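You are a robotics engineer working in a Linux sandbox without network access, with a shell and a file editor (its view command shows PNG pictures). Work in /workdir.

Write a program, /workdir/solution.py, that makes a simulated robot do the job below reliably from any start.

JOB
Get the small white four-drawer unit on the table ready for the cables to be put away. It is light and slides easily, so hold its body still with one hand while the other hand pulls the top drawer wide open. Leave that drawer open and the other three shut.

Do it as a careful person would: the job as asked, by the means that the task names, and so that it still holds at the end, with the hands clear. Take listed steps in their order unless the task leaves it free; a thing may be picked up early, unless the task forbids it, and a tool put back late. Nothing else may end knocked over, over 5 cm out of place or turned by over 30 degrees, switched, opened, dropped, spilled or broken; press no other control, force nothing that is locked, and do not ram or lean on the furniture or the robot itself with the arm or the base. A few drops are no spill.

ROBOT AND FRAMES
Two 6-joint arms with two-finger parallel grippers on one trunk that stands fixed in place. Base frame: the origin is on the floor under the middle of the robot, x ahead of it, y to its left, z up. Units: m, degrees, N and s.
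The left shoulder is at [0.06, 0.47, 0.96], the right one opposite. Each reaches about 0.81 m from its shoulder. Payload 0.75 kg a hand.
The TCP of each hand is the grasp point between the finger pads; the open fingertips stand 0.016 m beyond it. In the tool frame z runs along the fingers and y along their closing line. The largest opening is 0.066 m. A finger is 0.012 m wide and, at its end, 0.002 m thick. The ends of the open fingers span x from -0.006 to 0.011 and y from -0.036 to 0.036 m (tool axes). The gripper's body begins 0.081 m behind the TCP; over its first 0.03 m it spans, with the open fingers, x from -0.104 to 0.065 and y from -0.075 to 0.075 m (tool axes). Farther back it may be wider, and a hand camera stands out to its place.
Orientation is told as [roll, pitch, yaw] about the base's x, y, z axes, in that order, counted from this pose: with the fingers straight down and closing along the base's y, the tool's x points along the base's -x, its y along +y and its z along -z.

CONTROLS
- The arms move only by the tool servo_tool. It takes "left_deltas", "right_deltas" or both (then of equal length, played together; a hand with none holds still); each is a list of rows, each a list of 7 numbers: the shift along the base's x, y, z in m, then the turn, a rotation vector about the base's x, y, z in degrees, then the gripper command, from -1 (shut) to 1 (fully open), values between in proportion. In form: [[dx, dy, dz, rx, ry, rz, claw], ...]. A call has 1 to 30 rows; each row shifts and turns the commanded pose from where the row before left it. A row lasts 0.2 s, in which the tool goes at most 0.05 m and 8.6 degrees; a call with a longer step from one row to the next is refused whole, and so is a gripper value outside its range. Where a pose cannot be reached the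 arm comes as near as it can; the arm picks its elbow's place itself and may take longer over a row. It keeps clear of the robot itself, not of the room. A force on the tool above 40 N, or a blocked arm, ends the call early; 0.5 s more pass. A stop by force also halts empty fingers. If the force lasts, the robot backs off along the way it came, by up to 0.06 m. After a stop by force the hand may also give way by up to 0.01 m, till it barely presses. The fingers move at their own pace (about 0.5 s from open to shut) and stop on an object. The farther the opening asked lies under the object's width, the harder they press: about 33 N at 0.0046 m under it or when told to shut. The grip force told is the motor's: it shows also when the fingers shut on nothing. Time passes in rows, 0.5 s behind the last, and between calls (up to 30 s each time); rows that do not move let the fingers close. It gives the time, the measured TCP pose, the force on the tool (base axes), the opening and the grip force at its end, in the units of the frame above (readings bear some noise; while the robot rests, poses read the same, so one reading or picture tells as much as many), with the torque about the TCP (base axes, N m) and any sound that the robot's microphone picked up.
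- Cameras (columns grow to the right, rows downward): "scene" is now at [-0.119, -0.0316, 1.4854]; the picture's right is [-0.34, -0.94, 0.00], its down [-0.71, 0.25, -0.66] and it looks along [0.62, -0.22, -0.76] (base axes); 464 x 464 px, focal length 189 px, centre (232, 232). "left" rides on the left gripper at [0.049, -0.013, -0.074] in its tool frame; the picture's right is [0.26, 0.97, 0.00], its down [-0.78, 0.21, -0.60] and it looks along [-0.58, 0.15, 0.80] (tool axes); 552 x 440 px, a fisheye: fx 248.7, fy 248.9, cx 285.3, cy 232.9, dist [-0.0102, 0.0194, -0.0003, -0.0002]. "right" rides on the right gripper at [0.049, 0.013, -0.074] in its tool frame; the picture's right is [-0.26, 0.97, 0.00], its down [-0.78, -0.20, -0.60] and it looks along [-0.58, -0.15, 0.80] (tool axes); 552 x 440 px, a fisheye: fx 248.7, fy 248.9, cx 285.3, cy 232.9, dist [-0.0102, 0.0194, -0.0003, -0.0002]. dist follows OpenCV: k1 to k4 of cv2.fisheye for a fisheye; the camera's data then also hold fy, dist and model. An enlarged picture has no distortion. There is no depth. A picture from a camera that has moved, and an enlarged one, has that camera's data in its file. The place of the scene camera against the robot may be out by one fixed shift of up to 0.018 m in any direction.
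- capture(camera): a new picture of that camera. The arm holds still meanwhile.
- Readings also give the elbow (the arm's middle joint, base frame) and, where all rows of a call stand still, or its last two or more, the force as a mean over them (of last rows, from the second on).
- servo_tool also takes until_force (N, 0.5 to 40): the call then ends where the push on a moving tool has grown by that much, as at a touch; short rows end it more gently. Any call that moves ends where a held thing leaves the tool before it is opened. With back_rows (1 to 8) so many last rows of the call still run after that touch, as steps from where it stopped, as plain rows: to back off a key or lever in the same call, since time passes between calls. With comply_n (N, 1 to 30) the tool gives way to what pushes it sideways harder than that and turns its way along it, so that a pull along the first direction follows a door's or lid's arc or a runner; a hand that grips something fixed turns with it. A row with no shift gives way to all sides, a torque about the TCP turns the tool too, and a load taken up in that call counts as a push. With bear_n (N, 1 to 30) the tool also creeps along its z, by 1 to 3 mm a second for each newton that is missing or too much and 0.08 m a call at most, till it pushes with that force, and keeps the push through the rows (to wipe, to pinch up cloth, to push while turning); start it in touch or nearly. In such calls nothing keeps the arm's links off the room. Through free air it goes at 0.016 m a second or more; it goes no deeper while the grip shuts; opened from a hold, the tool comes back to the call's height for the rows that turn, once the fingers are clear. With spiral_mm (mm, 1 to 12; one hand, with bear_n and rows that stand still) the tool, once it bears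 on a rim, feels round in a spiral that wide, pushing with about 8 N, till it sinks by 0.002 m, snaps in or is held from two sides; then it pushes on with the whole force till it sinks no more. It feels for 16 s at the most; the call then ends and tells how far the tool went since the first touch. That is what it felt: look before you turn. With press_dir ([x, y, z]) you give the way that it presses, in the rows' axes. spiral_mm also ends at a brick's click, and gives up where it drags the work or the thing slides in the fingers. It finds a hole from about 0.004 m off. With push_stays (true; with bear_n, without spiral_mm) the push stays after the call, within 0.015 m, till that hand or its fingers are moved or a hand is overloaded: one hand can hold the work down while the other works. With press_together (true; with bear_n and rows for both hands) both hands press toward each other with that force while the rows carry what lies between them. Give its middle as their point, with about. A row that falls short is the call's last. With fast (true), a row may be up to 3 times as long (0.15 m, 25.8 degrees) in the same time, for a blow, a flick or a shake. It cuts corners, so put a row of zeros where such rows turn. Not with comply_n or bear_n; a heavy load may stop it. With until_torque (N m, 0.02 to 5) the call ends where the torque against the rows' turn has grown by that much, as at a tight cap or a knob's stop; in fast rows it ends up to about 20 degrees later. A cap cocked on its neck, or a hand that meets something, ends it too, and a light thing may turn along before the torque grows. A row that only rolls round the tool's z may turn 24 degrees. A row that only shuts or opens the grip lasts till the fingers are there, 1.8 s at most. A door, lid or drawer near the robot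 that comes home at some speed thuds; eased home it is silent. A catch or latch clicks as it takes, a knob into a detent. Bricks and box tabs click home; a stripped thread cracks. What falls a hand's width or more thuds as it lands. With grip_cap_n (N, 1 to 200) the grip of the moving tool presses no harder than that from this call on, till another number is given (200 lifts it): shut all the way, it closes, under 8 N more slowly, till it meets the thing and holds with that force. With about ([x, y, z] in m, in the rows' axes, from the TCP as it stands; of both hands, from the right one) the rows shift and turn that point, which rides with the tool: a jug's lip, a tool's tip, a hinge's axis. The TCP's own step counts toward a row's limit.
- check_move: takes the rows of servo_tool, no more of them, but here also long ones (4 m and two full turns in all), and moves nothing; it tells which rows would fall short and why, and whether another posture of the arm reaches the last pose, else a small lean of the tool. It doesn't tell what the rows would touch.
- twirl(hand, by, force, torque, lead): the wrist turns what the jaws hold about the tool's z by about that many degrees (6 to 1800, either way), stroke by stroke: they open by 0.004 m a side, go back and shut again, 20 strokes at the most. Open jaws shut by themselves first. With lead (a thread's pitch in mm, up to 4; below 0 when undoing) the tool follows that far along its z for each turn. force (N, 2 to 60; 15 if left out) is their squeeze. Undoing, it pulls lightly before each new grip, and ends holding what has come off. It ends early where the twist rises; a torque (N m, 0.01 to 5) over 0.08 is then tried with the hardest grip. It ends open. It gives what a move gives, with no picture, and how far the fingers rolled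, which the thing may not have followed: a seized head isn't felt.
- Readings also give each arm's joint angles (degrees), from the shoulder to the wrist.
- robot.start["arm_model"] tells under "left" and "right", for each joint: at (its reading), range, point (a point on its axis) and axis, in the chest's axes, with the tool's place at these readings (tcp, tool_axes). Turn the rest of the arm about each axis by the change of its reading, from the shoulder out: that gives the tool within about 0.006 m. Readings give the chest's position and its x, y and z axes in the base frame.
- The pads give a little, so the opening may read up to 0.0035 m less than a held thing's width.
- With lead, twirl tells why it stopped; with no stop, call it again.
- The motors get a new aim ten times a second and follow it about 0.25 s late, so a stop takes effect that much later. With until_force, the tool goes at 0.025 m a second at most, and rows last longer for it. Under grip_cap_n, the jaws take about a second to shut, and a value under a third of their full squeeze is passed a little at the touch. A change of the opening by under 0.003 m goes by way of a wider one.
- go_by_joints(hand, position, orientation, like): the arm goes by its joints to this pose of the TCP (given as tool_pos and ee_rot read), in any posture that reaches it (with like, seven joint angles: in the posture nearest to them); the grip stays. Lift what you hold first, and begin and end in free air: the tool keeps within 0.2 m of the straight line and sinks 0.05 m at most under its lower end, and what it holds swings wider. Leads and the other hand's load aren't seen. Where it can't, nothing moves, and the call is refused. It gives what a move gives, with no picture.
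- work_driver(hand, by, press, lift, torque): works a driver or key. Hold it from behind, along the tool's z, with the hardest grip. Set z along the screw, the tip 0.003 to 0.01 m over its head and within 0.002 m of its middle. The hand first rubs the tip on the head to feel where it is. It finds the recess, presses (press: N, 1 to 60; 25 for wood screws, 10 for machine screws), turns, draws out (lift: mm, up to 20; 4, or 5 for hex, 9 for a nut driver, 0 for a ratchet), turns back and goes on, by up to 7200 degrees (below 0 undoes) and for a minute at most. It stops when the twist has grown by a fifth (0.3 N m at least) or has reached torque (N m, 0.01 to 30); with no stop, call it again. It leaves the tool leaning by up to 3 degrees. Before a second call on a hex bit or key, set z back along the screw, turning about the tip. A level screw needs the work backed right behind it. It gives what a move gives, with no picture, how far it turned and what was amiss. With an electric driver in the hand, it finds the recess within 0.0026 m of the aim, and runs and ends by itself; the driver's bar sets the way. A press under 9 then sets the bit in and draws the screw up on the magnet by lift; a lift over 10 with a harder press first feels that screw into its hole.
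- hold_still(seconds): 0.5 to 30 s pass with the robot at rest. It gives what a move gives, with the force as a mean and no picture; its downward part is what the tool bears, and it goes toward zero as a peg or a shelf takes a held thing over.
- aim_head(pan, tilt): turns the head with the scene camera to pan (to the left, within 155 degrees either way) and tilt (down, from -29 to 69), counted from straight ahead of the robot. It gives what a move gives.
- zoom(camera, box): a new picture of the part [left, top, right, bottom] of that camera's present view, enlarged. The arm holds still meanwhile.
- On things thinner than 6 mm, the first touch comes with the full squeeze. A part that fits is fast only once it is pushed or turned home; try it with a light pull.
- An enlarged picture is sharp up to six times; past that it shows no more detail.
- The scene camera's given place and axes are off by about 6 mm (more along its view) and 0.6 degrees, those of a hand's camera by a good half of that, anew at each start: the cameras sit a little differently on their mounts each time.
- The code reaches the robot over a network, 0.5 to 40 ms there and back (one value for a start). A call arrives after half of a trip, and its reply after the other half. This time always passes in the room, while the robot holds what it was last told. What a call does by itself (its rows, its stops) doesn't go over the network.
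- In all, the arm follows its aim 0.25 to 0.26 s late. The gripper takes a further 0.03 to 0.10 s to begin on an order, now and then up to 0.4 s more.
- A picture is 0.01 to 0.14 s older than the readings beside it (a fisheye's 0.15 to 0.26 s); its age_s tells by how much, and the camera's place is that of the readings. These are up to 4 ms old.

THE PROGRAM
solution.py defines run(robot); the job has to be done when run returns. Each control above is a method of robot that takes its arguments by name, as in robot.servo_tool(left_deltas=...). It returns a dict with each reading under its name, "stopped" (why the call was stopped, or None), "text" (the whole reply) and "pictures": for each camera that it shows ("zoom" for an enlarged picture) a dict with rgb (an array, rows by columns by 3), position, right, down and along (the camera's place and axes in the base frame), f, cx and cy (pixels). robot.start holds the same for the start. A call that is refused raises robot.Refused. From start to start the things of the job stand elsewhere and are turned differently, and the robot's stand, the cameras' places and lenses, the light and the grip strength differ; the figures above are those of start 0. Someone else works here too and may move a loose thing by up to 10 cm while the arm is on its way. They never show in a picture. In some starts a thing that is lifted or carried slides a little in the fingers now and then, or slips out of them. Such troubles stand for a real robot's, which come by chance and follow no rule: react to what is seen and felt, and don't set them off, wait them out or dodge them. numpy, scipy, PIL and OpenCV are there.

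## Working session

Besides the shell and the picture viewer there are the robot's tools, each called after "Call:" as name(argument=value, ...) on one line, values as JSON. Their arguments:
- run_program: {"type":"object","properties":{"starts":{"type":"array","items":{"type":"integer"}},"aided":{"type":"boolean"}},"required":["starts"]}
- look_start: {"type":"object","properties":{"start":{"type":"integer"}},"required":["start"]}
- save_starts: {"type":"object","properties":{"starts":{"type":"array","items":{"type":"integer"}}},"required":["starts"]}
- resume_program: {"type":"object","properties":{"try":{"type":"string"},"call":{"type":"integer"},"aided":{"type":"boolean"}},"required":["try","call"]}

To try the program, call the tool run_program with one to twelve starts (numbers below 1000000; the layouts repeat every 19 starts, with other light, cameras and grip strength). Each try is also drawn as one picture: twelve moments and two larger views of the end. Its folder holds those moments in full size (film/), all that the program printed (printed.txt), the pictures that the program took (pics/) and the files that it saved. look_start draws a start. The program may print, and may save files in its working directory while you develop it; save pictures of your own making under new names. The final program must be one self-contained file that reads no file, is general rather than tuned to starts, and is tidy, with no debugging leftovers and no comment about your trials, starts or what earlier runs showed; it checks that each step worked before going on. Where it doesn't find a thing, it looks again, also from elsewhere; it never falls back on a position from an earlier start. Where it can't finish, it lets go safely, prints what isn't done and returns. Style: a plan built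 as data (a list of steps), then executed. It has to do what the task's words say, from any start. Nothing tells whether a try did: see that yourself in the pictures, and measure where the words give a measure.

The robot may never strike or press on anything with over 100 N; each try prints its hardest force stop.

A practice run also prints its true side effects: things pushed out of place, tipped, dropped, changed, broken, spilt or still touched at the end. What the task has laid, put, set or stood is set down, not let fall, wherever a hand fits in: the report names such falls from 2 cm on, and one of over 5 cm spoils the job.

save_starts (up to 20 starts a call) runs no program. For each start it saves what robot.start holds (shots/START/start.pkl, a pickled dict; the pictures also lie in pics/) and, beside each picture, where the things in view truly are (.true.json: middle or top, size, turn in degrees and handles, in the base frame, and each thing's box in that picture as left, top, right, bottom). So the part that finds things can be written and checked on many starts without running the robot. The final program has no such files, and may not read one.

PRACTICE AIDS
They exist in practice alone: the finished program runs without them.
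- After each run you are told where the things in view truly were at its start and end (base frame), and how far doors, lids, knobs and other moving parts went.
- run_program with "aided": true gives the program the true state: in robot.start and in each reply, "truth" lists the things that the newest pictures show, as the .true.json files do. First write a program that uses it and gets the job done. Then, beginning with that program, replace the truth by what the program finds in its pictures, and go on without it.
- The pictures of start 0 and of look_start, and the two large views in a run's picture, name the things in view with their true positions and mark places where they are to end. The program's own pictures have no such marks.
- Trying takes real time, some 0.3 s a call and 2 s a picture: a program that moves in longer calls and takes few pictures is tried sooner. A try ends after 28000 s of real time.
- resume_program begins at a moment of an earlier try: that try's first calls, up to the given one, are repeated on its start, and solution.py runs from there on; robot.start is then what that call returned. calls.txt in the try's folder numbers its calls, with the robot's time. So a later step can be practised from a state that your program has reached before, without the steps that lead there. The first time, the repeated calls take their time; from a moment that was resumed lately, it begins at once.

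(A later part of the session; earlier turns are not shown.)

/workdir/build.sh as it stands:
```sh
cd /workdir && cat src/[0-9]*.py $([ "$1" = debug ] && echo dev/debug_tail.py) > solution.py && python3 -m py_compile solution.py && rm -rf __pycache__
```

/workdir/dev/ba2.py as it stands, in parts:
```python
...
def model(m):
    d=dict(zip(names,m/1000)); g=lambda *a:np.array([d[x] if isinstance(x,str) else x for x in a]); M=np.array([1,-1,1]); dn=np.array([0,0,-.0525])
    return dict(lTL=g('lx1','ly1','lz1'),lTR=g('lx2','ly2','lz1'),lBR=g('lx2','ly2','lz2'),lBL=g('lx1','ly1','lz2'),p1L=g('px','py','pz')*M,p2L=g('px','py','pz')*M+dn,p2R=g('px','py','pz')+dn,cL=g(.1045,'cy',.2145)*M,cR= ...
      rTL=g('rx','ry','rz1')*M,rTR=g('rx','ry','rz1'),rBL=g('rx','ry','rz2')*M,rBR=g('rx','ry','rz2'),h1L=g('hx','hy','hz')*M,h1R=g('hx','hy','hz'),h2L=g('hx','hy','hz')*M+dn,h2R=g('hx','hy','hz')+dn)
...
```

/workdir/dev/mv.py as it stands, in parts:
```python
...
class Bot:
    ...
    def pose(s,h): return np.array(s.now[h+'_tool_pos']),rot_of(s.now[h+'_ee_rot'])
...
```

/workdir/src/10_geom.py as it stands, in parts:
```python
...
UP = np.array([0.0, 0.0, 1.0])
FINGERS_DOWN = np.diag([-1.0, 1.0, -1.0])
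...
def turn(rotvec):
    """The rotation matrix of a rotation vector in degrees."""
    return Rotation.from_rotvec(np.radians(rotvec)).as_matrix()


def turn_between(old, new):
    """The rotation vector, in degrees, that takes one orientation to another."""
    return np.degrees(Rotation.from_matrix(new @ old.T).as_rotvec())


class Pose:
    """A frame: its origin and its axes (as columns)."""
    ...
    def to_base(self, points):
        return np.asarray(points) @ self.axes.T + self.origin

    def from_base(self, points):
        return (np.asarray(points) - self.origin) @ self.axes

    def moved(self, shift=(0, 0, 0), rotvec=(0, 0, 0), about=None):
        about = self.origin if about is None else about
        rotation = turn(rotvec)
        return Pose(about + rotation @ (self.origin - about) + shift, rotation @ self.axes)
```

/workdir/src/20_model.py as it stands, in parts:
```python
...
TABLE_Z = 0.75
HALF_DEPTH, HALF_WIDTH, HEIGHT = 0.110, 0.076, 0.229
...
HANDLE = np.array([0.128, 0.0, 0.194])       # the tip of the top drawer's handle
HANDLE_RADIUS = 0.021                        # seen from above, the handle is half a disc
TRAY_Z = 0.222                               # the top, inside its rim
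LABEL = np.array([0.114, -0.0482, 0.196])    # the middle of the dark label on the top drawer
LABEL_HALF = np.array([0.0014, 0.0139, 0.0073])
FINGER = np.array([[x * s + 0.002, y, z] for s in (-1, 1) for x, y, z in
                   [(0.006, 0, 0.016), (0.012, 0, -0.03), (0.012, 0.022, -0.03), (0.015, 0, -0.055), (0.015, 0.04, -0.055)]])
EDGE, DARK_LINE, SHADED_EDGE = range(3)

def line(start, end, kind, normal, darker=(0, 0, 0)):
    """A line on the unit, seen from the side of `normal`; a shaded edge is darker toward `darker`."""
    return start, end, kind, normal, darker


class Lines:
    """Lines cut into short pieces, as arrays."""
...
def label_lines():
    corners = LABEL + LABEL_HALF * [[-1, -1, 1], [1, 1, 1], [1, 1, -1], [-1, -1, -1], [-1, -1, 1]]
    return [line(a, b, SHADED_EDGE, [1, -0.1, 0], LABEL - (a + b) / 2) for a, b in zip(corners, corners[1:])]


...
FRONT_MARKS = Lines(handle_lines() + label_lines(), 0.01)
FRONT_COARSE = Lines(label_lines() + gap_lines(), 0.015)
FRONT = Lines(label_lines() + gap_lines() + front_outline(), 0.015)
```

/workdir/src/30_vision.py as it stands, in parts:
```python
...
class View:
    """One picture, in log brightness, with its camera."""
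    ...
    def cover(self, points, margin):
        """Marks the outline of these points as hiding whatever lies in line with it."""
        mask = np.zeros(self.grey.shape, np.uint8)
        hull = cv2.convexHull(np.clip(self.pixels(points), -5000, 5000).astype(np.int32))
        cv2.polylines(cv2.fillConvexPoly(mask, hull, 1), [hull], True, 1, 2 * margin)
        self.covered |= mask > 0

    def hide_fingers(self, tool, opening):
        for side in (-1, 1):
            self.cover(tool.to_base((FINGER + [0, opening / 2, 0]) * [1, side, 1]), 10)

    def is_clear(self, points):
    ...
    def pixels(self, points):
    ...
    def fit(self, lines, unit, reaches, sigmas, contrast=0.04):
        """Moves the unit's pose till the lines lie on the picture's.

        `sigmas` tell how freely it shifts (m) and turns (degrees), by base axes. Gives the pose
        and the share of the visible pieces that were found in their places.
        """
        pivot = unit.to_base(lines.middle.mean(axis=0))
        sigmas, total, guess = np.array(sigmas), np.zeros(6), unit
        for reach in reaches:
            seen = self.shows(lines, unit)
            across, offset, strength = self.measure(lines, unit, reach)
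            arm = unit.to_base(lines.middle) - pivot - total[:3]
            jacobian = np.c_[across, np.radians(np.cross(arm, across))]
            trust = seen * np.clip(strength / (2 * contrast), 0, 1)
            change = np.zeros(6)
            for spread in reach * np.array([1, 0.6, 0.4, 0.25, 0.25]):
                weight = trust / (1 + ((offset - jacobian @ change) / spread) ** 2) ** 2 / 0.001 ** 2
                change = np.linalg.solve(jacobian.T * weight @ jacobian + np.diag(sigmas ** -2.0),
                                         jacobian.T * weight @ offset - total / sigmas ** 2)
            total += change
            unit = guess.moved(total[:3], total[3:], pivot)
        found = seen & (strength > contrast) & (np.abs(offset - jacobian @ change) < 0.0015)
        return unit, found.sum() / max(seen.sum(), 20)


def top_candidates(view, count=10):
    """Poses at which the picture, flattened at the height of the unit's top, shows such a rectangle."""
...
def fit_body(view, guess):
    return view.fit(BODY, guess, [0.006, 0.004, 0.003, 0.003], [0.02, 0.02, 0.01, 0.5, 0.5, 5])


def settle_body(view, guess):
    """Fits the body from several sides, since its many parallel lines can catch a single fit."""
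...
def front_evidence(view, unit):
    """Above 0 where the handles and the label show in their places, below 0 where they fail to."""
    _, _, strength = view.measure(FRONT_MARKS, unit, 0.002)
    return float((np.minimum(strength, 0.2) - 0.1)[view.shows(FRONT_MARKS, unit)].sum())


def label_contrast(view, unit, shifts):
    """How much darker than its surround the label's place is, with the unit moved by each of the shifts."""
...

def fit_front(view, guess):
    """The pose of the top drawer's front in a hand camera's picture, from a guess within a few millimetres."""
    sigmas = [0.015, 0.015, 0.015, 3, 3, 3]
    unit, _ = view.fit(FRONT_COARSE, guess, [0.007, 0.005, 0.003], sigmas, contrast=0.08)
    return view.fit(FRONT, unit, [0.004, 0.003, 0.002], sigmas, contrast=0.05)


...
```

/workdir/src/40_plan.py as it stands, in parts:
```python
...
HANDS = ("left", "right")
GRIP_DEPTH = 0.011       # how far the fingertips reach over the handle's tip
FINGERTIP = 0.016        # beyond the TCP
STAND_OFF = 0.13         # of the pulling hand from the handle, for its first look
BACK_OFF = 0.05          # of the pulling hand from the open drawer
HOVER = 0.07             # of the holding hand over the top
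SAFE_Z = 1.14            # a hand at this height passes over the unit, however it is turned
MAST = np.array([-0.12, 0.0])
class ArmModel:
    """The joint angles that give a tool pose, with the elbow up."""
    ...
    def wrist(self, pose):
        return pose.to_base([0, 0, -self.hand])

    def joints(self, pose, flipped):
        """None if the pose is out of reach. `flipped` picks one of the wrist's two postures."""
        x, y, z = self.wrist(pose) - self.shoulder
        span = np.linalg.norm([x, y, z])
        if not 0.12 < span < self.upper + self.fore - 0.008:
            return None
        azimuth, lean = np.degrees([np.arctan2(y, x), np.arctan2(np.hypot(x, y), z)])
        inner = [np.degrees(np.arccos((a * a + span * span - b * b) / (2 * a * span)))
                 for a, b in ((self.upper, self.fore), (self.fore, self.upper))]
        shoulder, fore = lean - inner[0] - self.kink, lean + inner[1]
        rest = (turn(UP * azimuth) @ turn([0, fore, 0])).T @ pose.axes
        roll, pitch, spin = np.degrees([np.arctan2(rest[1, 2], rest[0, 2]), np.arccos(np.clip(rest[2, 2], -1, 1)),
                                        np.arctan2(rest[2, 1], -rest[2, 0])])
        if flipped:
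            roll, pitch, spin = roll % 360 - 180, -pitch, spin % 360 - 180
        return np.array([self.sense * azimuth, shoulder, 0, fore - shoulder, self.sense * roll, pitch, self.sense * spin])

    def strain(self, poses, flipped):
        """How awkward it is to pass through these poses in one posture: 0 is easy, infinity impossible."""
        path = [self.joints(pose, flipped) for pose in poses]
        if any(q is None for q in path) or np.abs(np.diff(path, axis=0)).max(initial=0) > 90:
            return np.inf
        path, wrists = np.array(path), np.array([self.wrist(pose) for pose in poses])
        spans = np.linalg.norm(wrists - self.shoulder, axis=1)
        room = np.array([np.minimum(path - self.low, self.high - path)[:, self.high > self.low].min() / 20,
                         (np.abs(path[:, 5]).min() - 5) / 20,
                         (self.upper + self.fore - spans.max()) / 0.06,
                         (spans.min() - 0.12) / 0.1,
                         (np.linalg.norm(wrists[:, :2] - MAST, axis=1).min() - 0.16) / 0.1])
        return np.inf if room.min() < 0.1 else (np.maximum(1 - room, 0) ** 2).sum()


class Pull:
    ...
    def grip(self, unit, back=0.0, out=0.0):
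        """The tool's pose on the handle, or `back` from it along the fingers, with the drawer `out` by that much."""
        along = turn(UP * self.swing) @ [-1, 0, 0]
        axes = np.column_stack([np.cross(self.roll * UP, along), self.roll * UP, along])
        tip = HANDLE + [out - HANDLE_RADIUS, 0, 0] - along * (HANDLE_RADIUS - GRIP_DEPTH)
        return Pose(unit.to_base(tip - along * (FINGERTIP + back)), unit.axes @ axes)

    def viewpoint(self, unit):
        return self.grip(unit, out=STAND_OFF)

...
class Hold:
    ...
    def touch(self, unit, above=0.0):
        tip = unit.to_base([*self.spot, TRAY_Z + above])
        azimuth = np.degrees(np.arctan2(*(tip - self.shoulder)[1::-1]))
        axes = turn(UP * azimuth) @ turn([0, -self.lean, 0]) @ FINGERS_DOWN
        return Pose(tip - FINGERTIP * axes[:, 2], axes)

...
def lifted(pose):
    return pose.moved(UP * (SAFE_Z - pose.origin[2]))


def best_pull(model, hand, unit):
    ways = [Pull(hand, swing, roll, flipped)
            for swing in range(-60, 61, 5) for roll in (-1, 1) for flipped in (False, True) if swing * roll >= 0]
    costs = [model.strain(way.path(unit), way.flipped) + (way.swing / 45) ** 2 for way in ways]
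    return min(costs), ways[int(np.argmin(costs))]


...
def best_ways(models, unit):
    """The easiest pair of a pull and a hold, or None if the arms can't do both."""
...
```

View /workdir/dev/m.png

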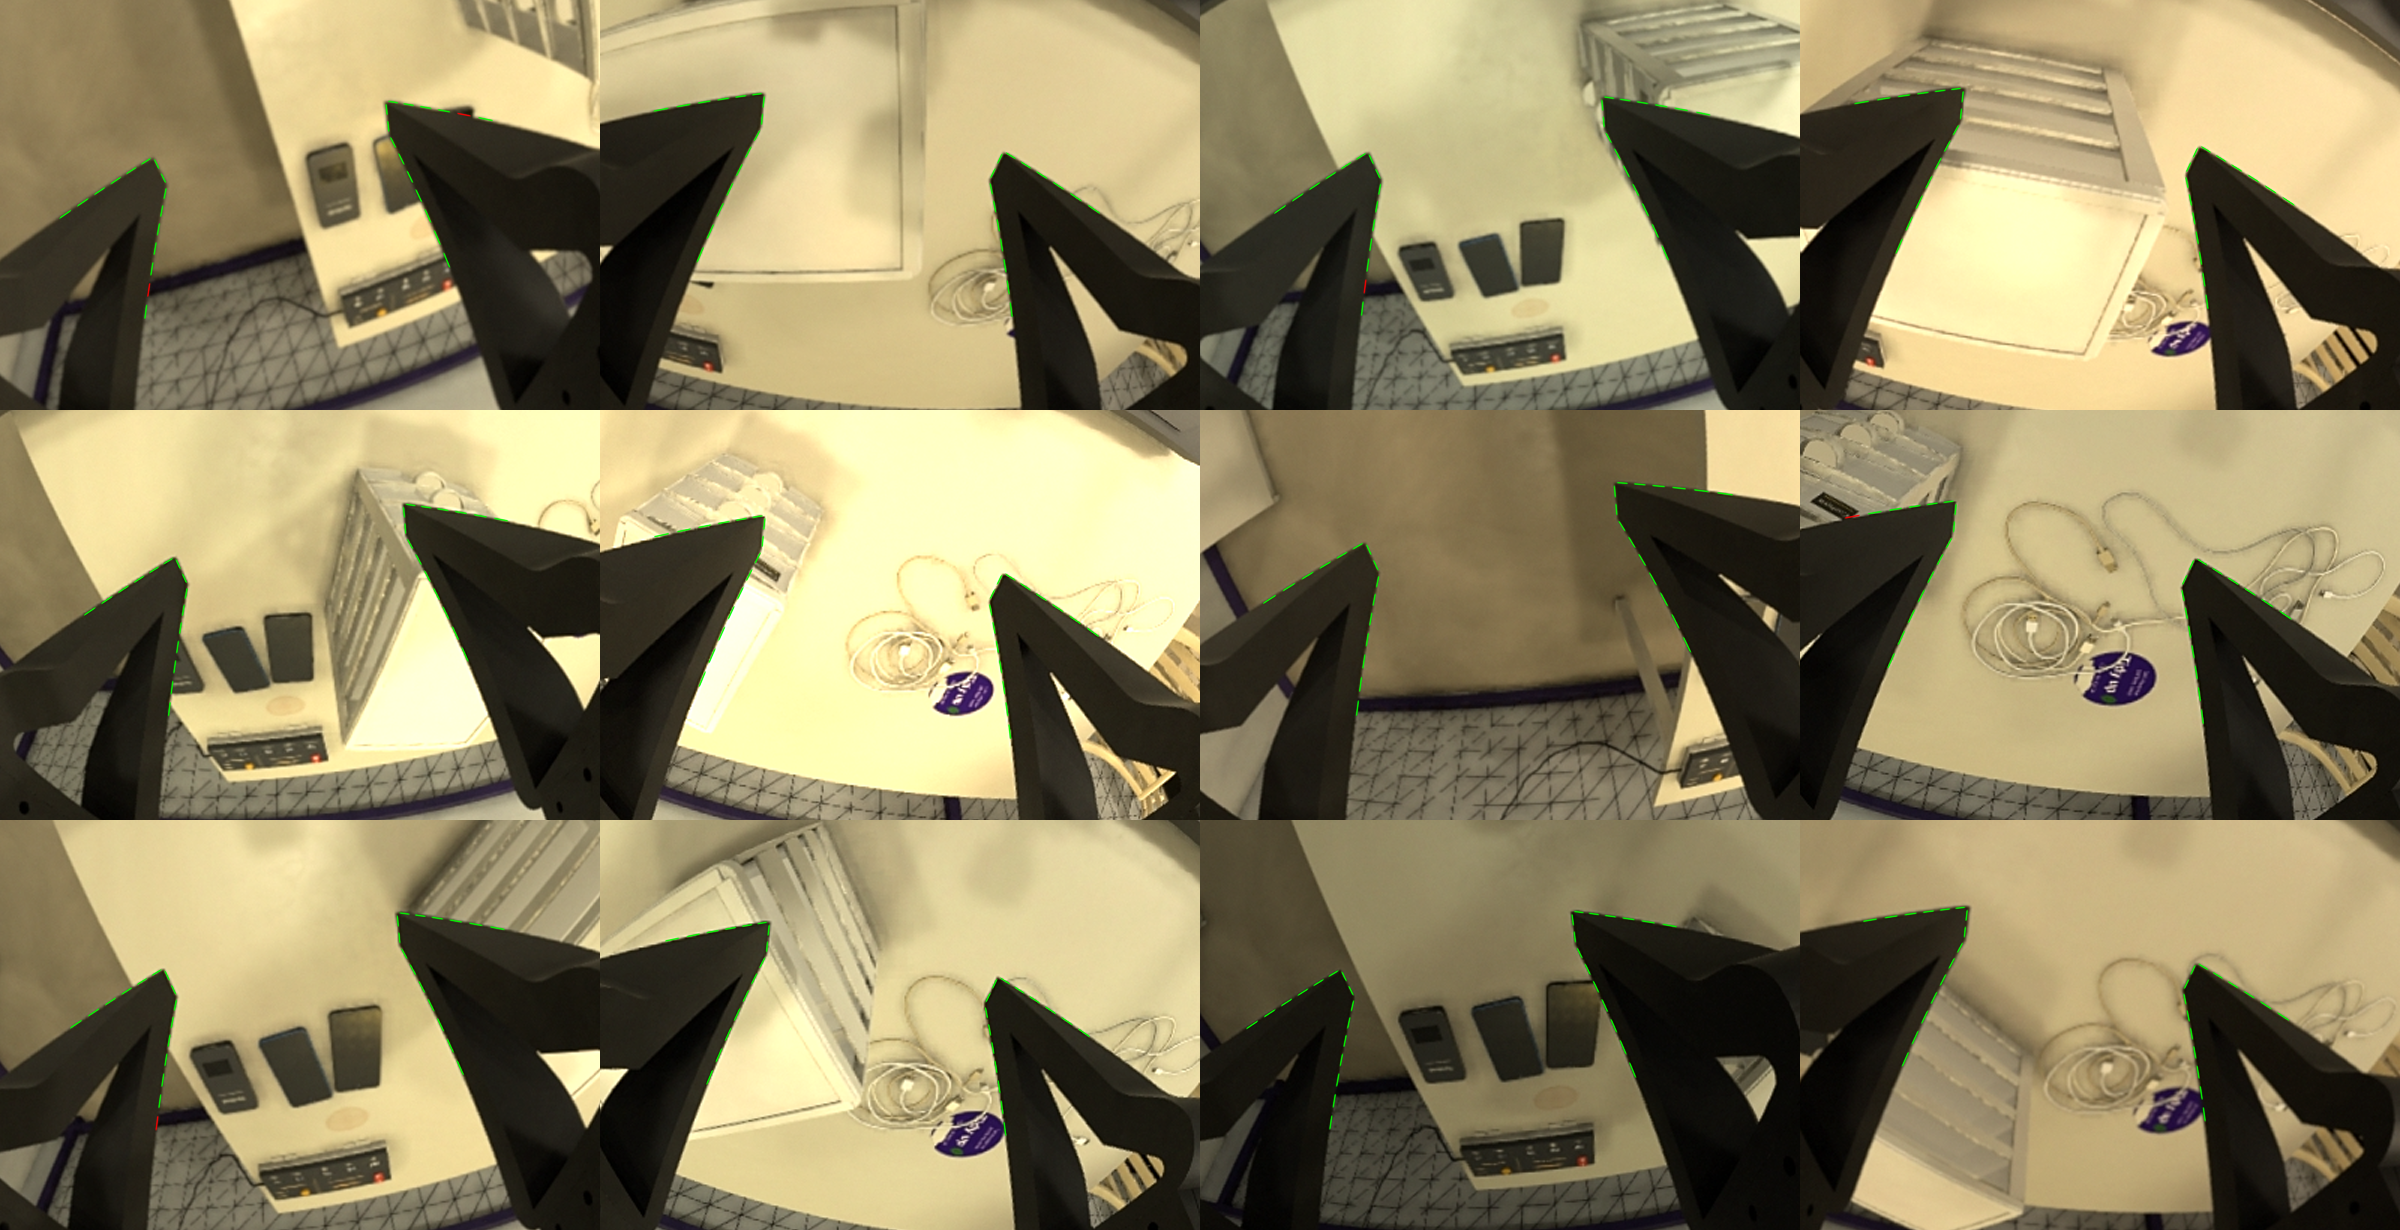

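```bash
cd /workdir && python3 - <<'EOF'
p='/workdir/src/20_model.py'; s=open(p).read()
a=s.index('FINGER = np.array'); b=s.index('EDGE, DARK_LINE')
s=s[:a]+s[b:]
s=s.replace("TRAY_Z = 0.222                               # the top, inside its rim\n","")
s=s.replace('''FRONT_COARSE =''','''LABEL_ONLY = Lines(label_lines(), 0.008)
FRONT_COARSE =''')
s+='''

# ---------------------------------------------------------------- the fingers' shape
# In the tool's frame, for the finger on the +y side of a shut hand.

FULL_OPENING = 0.066
FINGERTIP = np.array([0.004, 0.0, 0.016])    # the middle of its end
FINGERTIP_HALF_WIDTH = 0.005
FINGER_OUTLINE = np.array([[0.014, 0.017, -0.014], [0.0089, 0.0005, 0.016], [-0.0007, 0, 0.0148], [-0.015, 0.004, -0.024]])
FINGER_BASE = np.array([[-0.025, 0.007, -0.05], [0.018, 0.04, -0.05]])


def on_both_fingers(points, opening):
    return [(points + [0, opening / 2, 0]) * [1, side, 1] for side in (-1, 1)]


def finger_lines(opening):
    """The outline of the fingers' ends, as the hand's camera sees it."""
    return Lines([line(a, b, SHADED_EDGE, UP, outline.mean(axis=0) - (a + b) / 2)
                  for outline in on_both_fingers(FINGER_OUTLINE, opening) for a, b in zip(outline, outline[1:])],
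                 0.006, on_unit=False)
'''
open(p,'w').write(s)

p='/workdir/src/30_vision.py'; s=open(p).read()
s=s.replace('''        for side in (-1, 1):
            self.cover(tool.to_base((FINGER + [0, opening / 2, 0]) * [1, side, 1]), 10)
''','''        for finger in on_both_fingers(np.r_[FINGER_OUTLINE, FINGER_BASE], opening):
            self.cover(tool.to_base(finger), 6)
''')
a=s.index('def fit_front'); 
s=s[:a]+'''def fit_label(view, guess):
    return view.fit(LABEL_ONLY, guess, [0.005, 0.003, 0.002], [0.01] * 3 + [0.01] * 3, contrast=0.15)


def fit_front(view, guess):
    """The pose of the unit's front in a hand camera's picture, from a guess that has the label in its place."""
    sigmas = [0.015, 0.015, 0.015, 3, 3, 3]
    unit, _ = view.fit(FRONT_COARSE, guess, [0.005, 0.004, 0.003], sigmas, contrast=0.08)
    return view.fit(FRONT, unit, [0.004, 0.003, 0.002], sigmas, contrast=0.05)


def find_label(view, guess, reach):
    """Poses near the guess that put the label on a dark patch of its shape."""
    steps = np.arange(-reach, reach + 0.001, 0.003)
    shifts = np.stack(np.meshgrid(steps[::2], steps, steps, indexing="ij"), axis=-1) @ guess.axes.T
    contrast = label_contrast(view, guess, shifts.reshape(-1, 3)).reshape(shifts.shape[:3])
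    peaks = (contrast == ndimage.maximum_filter(contrast, 3)) & (contrast > 0.15)
    fits = [fit_label(view, guess.moved(shift)) for shift in shifts[peaks][np.argsort(-contrast[peaks])[:6]]]
    return [pose for pose, share in sorted(fits, key=lambda fit: -fit[1]) if share > 0.7]


def find_front(view, guess, reach):
    fits = [fit_front(view, pose) for pose in find_label(view, guess, reach)]
    return max(fits, key=lambda fit: fit[1], default=(guess, 0.0))
'''
s=s.replace("return unit, found.sum() / max(seen.sum(), 20)","return unit, found.sum() / max(seen.sum(), min(len(seen), 20))")
open(p,'w').write(s)

p='/workdir/src/40_plan.py'; s=open(p).read()
s=s.replace('''GRIP_DEPTH = 0.011       # how far the fingertips reach over the handle's tip
FINGERTIP = 0.016        # beyond the TCP
''','''GRIP_DEPTH = 0.0095      # how far the fingertips reach over the handle, short of the drawer's lip
''').replace("SAFE_Z = 1.14 ","SAFE_Z = 1.16 ")
a=s.index('    def joints(self, pose'); b=s.index('        azimuth, lean')
s=s[:a]+'''    def pose(self, joints):
        azimuth, roll, spin = self.sense * joints[[0, 4, 6]]
        upper = turn(UP * azimuth) @ turn([0, joints[1] + self.kink, 0])
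        fore = turn(UP * azimuth) @ turn([0, joints[1] + joints[3], 0])
        axes = fore @ turn(UP * roll) @ turn([0, joints[5], 0]) @ turn(UP * spin)
        return Pose(self.shoulder + (self.upper * upper + self.fore * fore + self.hand * axes) @ UP, axes)

    def joints(self, pose, flipped):
        """`flipped` picks one of the wrist's two postures."""
        x, y, z = self.wrist(pose) - self.shoulder
        span = np.clip(np.linalg.norm([x, y, z]), 0.05, self.upper + self.fore - 0.001)
'''+s[b:]
s=s.replace('''        path = [self.joints(pose, flipped) for pose in poses]
        if any(q is None for q in path) or np.abs(np.diff(path, axis=0)).max(initial=0) > 90:
            return np.inf
        path, wrists = np.array(path), np.array([self.wrist(pose) for pose in poses])
''','''        path = np.array([self.joints(pose, flipped) for pose in poses])
        wrists = np.array([self.wrist(pose) for pose in poses])
''').replace("        return np.inf if room.min() < 0.1 else (np.maximum(1 - room, 0) ** 2).sum()","""        if room.min() < 0.1 or np.abs(np.diff(path, axis=0)).max() > 90:
            return np.inf
        return (np.maximum(1 - room, 0) ** 2).sum()""")
s=s.replace('''        tip = HANDLE + [out - HANDLE_RADIUS, 0, 0] - along * (HANDLE_RADIUS - GRIP_DEPTH)
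        return Pose(unit.to_base(tip - along * (FINGERTIP + back)), unit.axes @ axes)''','''        corner = FINGERTIP_HALF_WIDTH * abs(along[1])
        tip = HANDLE + [out - GRIP_DEPTH + corner, -0.003 * along[1], 0]
        return Pose(unit.to_base(tip - axes @ FINGERTIP - back * along), unit.axes @ axes)''')
s=s.replace("TRAY_Z + above","HEIGHT + above").replace("tip - FINGERTIP * axes[:, 2]","tip - axes @ FINGERTIP").replace("range(-60, 61, 5)","range(-55, 56, 5)")
open(p,'w').write(s)
p='/workdir/src/20_model.py'; s=open(p).read()
s=s.replace("HANDLE_RADIUS = 0.021                        # seen from above, the handle is half a disc\n","")
open(p,'w').write(s)
EOF
cat > src/50_move.py <<'EOF'


# ---------------------------------------------------------------- moving

PLAY = np.array([0.2, 1.0, 0.0, 0.5, 0.2, 0.25, 0.2])    # degrees by which friction makes each joint trail its aim


class Setback(Exception):
    """A step didn't work."""


def step_between(old, new):
    return np.r_[new.origin - old.origin, turn_between(old.axes, new.axes)]


class Rig:
    """The robot with its latest readings."""

    def __init__(self, robot):
        self.robot, self.now = robot, robot.start
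        self.arms = {hand: Arm(self, hand) for hand in HANDS}

    def call(self, control, **arguments):
        try:
            self.reply = getattr(self.robot, control)(**arguments)
        except self.robot.Refused as refusal:
            raise Setback(f"{control} was refused: {refusal}") from None
        self.now = {**self.now, **self.reply}
        return self.reply

    def scene_view(self, point, half_angle):
        """An enlarged picture round a point, from the head as it stands."""
        whole = View(self.call("capture", camera="scene")["pictures"]["scene"])
        half, size = half_angle * whole.picture["f"], np.array(whole.grey.shape[::-1])
        middle = np.clip(whole.pixels(np.asarray(point)), half, size - half)
        box = np.round(np.r_[middle - half, middle + half]).astype(int).tolist()
        return View(self.call("zoom", camera="scene", box=box)["pictures"]["zoom"])


class Arm:
    """One arm with its hand and camera."""

    def __init__(self, rig, hand):
        self.rig, self.hand, self.model = rig, hand, ArmModel(rig.robot.start, hand)
        self.opening = FULL_OPENING
        self.lead = np.zeros(7)                # how far each joint's aim is ahead of it
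        self.mount = (np.zeros(3), 0.0)        # the camera's offset on its mount, and how surely it is known

    def reading(self, name):
        return self.rig.now[f"{self.hand}_{name}"]

    def tool(self):
        axes = Rotation.from_euler("xyz", self.reading("ee_rot"), degrees=True).as_matrix() @ FINGERS_DOWN
        return Pose(self.reading("tool_pos"), axes)

    def joints(self, pose=None):
        return self.model.joints(pose or self.tool(), self.reading("joint angles")[5] < 0)

    def play(self, steps, **options):
        """Runs steps of a shift and a turn as rows, with the present opening."""
        rows = []
        for step in steps:
            parts = 1 + int(max(np.linalg.norm(step[:3]) / 0.045, np.linalg.norm(step[3:]) / 8))
            rows += [[*(step / parts).tolist(), 2 * self.opening / FULL_OPENING - 1]] * parts
        for first in range(0, len(rows), 30):
            reply = self.rig.call("servo_tool", **{f"{self.hand}_deltas": rows[first:first + 30]}, **options)
            if reply["stopped"]:
                raise Setback(f"the {self.hand} hand was stopped: {reply['stopped']}")

    def set_opening(self, opening):
        self.opening = opening
        self.play(np.zeros((4, 6)))

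    def glide(self, target, pace):
        """Goes straight to the target at `pace` metres a row, aiming each joint ahead by its play."""
        start = self.tool()
        step = step_between(start, target)
        count = 1 + int(max(np.linalg.norm(step[:3]) / pace, np.linalg.norm(step[3:]) / 6))
        last = self.joints()
        aims = [self.model.pose(last + self.lead)]
        for part in np.arange(1, count + 1) / count:
            joints = self.joints(start.moved(step[:3] * part, step[3:] * part))
            self.lead = np.clip(self.lead + 10 * (joints - last), -PLAY, PLAY)
            aims.append(self.model.pose(joints + self.lead))
            last = joints
        self.play([step_between(old, new) for old, new in zip(aims, aims[1:])])
        self.lead = np.clip(last + self.lead - self.joints(), -PLAY, PLAY)
        return np.linalg.norm(target.origin - self.tool().origin)

    def move(self, target, pace=0.025, within=0.02):
        """Glides to the target, and again till the tool is `within` that distance of it."""
        for _ in range(4):
            miss = self.glide(target, pace)
            if miss < within:
                return
        if miss > within + 0.01:
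            raise Setback(f"the {self.hand} hand stays {miss:.3f} m short of its aim")

    def swing_to(self, target, flipped):
        """Goes by the joints, through free air, into the posture that was planned for the target."""
        joints = self.model.joints(target, flipped)
        self.lead = PLAY * np.sign(joints - self.reading("joint angles"))
        orientation = Rotation.from_matrix(target.axes @ FINGERS_DOWN).as_euler("xyz", degrees=True)
        reply = self.rig.call("go_by_joints", hand=self.hand, position=target.origin.tolist(),
                              orientation=orientation.tolist(), like=joints.tolist())
        if reply["stopped"] or np.linalg.norm(target.origin - self.tool().origin) > 0.05:
            raise Setback(f"the {self.hand} hand didn't get to its place ({reply['stopped']})")

    def view(self):
        """A picture from the hand at rest, with the camera's place corrected by where the fingers show in it."""
        self.rig.call("hold_still", seconds=0.5)
        view = View(self.rig.call("capture", camera=self.hand)["pictures"][self.hand])
        tool, width = self.tool(), self.reading("grip_width")
        if self.opening == FULL_OPENING:
            shown, share = view.fit(finger_lines(width), tool, [0.008, 0.005, 0.003, 0.002],
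                                    [0.004] * 3 + [0.01] * 3, contrast=0.15)
            if share > max(self.mount[1], 0.6):
                self.mount = (-tool.from_base(shown.origin), share)
        view.camera = view.camera.moved(tool.axes @ self.mount[0])
        view.hide_fingers(tool, width)
        return view
EOF
cat > src/60_job.py <<'EOF'


# ---------------------------------------------------------------- the job

HOLD_FORCE = 12
GRIP_OPENING = 0.027             # passes over the handle and under the drawer's lip
HANDLE_WIDTHS = (0.005, 0.016)   # what the grip reads on the handle
PULL_TO = 0.145                  # just short of the drawer's stop
WIDE_OPEN = 0.13
LOOKOUTS = [(0, 47, 0.45), (22, 47, 0.55), (-22, 47, 0.55), (0, 35, 0.55)]    # the head's pan and tilt, the hands' y


def heading(unit):
    return np.degrees(np.arctan2(unit.axes[1, 0], unit.axes[0, 0]))


def upright(unit):
    """The unit standing level on the table, with its top where this pose has it."""
    return Pose([*unit.to_base(UP * HEIGHT)[:2], TABLE_Z], turn(UP * heading(unit)))


def alike(a, b, distance, degrees):
    """Whether two poses of the unit have its handle in the same place and its front the same way."""
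    return (np.linalg.norm(a.to_base(HANDLE) - b.to_base(HANDLE)) < distance
            and abs((heading(a) - heading(b) + 180) % 360 - 180) < degrees)


class Job:
    """What is known so far, and the steps."""

    def __init__(self, robot):
        self.rig = Rig(robot)
        self.sightings = []        # each pose in which the scene camera found the unit
        self.bare_ends = []        # those at which the hand then saw no drawer front
        self.unit = None           # where the unit stands
        self.front = None          # the same, as the pulling hand sees it, but moving with the top drawer
        self.out = 0.0             # how far the top drawer is open
        self.deeper = 0.0          # added to the grip's depth after a miss
        self.pull = self.hold = self.puller = self.holder = None

    def see_front(self, reach):
        """Looks for the top drawer's front near where it was last seen."""
        view = self.puller.view()
        if self.out < 0.004:
            front, share = find_front(view, self.front, reach)
            front = front if share > 0.7 else None
        else:
            front = next(iter(find_label(view, self.front, reach)), None)
            share = -1
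        if front is None:
            raise Setback("the top drawer's front isn't where it was expected")
        print("seen", (self.puller.tool().from_base(front.to_base(HANDLE)) * 1000).round(), (front.to_base(HANDLE) * 1000).round(), turn_between(self.unit.axes, front.axes).round(), "%.2f" % share)  # DEBUG
        return front

    def check_unmoved(self):
        front = self.see_front(0.021)
        if not alike(front, self.front, 0.012, 5):
            raise Setback("the unit has moved")
        self.front = front

    def check_hold(self):
        height = self.holder.tool().origin[2] - self.hold.touch(self.unit).origin[2]
        print("hold %.0f" % (height * 1000), self.holder.reading("force"), self.rig.reply.get(f"{self.holder.hand}_still pressing with"))  # DEBUG
        if abs(height) > 0.02 or not self.rig.reply.get(f"{self.holder.hand}_still pressing with"):
            raise Setback("the holding hand doesn't press on the unit's top")

    def check_grip(self):
        width = self.puller.reading("grip_width")
        print("grip", width, (np.array(self.puller.reading("force")) @ self.unit.axes).round())  # DEBUG
        if not HANDLE_WIDTHS[0] < width < HANDLE_WIDTHS[1]:
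            self.deeper += 0.002 if width <= HANDLE_WIDTHS[0] else -0.002
            raise Setback(f"the fingers aren't on the handle: they read {width:.3f} m")

    def park(self, arm, y=0.45):
        """Draws a hand back from whatever it is at, and takes it up and aside with the fingers down."""
        if arm is self.puller and arm.opening == 0:
            arm.set_opening(GRIP_OPENING)
        tool = arm.tool()
        if tool.origin[2] < TABLE_Z + HEIGHT + 0.05:
            arm.glide(tool.moved(-BACK_OFF * tool.axes[:, 2]), 0.015)
        place = Pose([0.30, y if arm.hand == "left" else -y, 1.14], FINGERS_DOWN)
        if tool.axes[2, 2] < -0.5:
            arm.move(place, 0.04)
        else:
            arm.move(lifted(arm.tool()), within=0.03)
            arm.swing_to(place, False)

    def clear_hands(self, y=0.45):
        for arm in sorted(self.rig.arms.values(), key=lambda arm: arm is not self.puller):
            self.park(arm, y)

    def find_unit(self):
        for pan, tilt, y in LOOKOUTS:
            self.clear_hands(y)
            self.rig.call("aim_head", pan=pan, tilt=tilt)
            view = self.rig.scene_view(turn(UP * pan) @ [0.47, 0, 0.87], 0.48)
            unit, _ = max((fit_body(view, guess) for guess in top_candidates(view)), key=lambda fit: fit[1])
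            middle = unit.to_base(UP * HEIGHT / 2)
            view = self.rig.scene_view(middle, 0.21 / np.linalg.norm(middle - view.camera.origin))
            unit, share = settle_body(view, unit)
            if share > 0.6:
                break
        else:
            raise Setback("the drawer unit isn't to be seen")
        ends = [unit, unit.moved(rotvec=unit.axes[:, 2] * 180)]
        ends.sort(key=lambda end: (sum(alike(upright(end), bare, 0.03, 10) for bare in self.bare_ends),
                                   -front_evidence(view, end)))
        models = {hand: arm.model for hand, arm in self.rig.arms.items()}
        for end in map(upright, ends):
            ways = best_ways(models, end)
            if ways:
                self.unit, (self.pull, self.hold) = end, ways
                self.puller, self.holder = (self.rig.arms[way.hand] for way in ways)
                print("unit", end.origin[:2].round(3), "%.1f %.2f" % (heading(end), share), self.pull.hand, self.pull.swing, self.pull.roll, self.hold.spot, self.hold.lean)  # DEBUG
                return
        raise Setback("the arms can't both reach the unit")

    def face_drawer(self):
        sighting = self.unit
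        seen_twice = any(alike(sighting, earlier, 0.01, 2) for earlier in self.sightings)
        self.sightings.append(sighting)
        viewpoint = self.pull.viewpoint(sighting, self.out)
        self.puller.set_opening(FULL_OPENING)
        self.puller.swing_to(lifted(viewpoint), self.pull.flipped)
        self.puller.move(viewpoint, within=0.01)
        self.front = expected = sighting.moved(self.out * sighting.axes[:, 0])
        self.bare_ends.append(sighting)
        self.front = self.see_front(0.051)
        self.bare_ends.pop()
        if not (seen_twice or alike(self.front, expected, 0.045, 6)):
            raise Setback("the unit no longer stands as the scene camera saw it")
        self.unit = sighting.moved((self.front.to_base(HANDLE) - expected.to_base(HANDLE)) * [1, 1, 0])

    def hold_body(self):
        self.holder.opening = 0.0
        self.holder.move(self.hold.touch(self.unit, HOVER))
        self.check_unmoved()
        self.holder.move(self.hold.touch(self.unit, 0.025), 0.015, within=0.008)
        self.holder.play(np.zeros((18, 6)), bear_n=HOLD_FORCE, push_stays=True, press_dir=[0, 0, -1])
        self.check_hold()
        self.check_unmoved()

    def grip_handle(self):
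        for back in (0.06, 0.025, 0.025):
            self.puller.move(self.pull.grip(self.front, back), 0.012, within=0.003)
            self.front = self.see_front(0.015)
            miss = self.pull.grip(self.front, 0.025).origin - self.puller.tool().origin
            if np.linalg.norm(miss) < 0.004:
                break
        self.puller.set_opening(GRIP_OPENING)
        target = self.pull.grip(self.front, -self.deeper)
        self.puller.glide(target, 0.005)
        print("miss", ((self.puller.tool().origin - target.origin) @ self.unit.axes * 1000).round(1))  # DEBUG
        self.puller.view()  # DEBUG
        self.puller.set_opening(0.0)
        self.check_grip()
        self.puller.view()  # DEBUG

    def pull_drawer(self):
        start, first, way = self.puller.tool(), self.out, self.unit.axes[:, 0]
        front = self.front
        for out in np.linspace(first, PULL_TO, 4)[1:]:
            self.check_hold()
            self.puller.glide(start.moved((out - first) * way), 0.005)
            self.check_grip()
            self.out = first + (self.puller.tool().origin - start.origin) @ way
            self.front = front.moved((self.out - first) * way)
        self.check_hold()
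        self.puller.view()  # DEBUG

    def release_handle(self):
        self.puller.set_opening(GRIP_OPENING)
        tool = self.puller.tool()
        self.puller.glide(tool.moved(-0.03 * tool.axes[:, 2]), 0.006)
        self.puller.set_opening(FULL_OPENING)
        front = self.see_front(0.015)
        self.out += (front.to_base(HANDLE) - self.front.to_base(HANDLE)) @ self.unit.axes[:, 0]
        self.front = front
        print("out %.0f" % (self.out * 1000))  # DEBUG

    def release_body(self):
        self.holder.move(self.hold.touch(self.unit, HOVER), 0.01)


def run(robot):
    job = Job(robot)
    try:
        for step in (job.find_unit, job.face_drawer, job.hold_body, job.grip_handle, job.pull_drawer, job.release_handle, job.release_body):
            step()
    except Setback as s:
        print("SETBACK", s)
    job.clear_hands()
    job.rig.scene_view(job.unit.to_base([0.07, 0, 0.12]), 0.35)
EOF
python3 - <<'EOF'
p='/workdir/src/40_plan.py'; s=open(p).read()
s=s.replace('''    def viewpoint(self, unit):
        return self.grip(unit, out=STAND_OFF)''','''    def viewpoint(self, unit, out=0.0):
        return self.grip(unit, back=BACK_OFF * min(out / 0.04, 1), out=max(out, STAND_OFF))''')
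open(p,'w').write(s)
EOF
python3 dev/tp.py | cut -c1-30,150-; sh build.sh debug
```

```text
0 right -10 -1 False 0.12 [ -72, 0) 30 0.02 back ok 0.3
1 right 0 1 False 0.00 [  5.  0) 15 0.09 back ok 0.4
2 left -5 -1 True 0.01 [ 88. -) 40 0.19  0.4
3 left -15 -1 True 0.03 [ 90. 40 0.19  0.4
4 right -50 -1 True 0.01 [  5., 0) 30 0.03 back ok 0.3
5 right 0 -1 False 0.00 [ 23.  -0.03) 48 0.32  0.3
6 right -45 -1 True 0.08 [ 19., 0) 15 0.00 back ok 0.4
7 left 25 1 True 0.07 [  1.  1) 30 0.02 back ok 0.4
8 left 0 -1 False 0.02 [ -3.  0) 30 0.07 back ok 0.4
9 right -45 -1 True 0.14 [  7., 0) 40 0.13 back ok 0.4
10 left 0 -1 False 0.00 [ 14.  0) 15 0.00 back ok 0.4
11 left -10 -1 True 0.00 [ 93., 0) 40 0.03  0.4
12 left 0 -1 False 0.05 [  2.  0) 15 0.00 back ok 0.4
13 right 20 1 False 0.14 [ -7., 0) 40 0.05 back ok 0.4
14 left 0 -1 False 0.09 [ 0. 30.04 back ok 0.4
15 left 0 -1 True 0.00 [ 74.  .03) 40 0.27  0.4
16 left -35 -1 True 0.27 [106. 40 0.03  0.4
17 left 0 -1 False 0.00 [ 38.  0) 0 0.01 back ok 0.3
18 left -25 -1 True 0.12 [ 85. 0.03) 40 0.13  0.5
```

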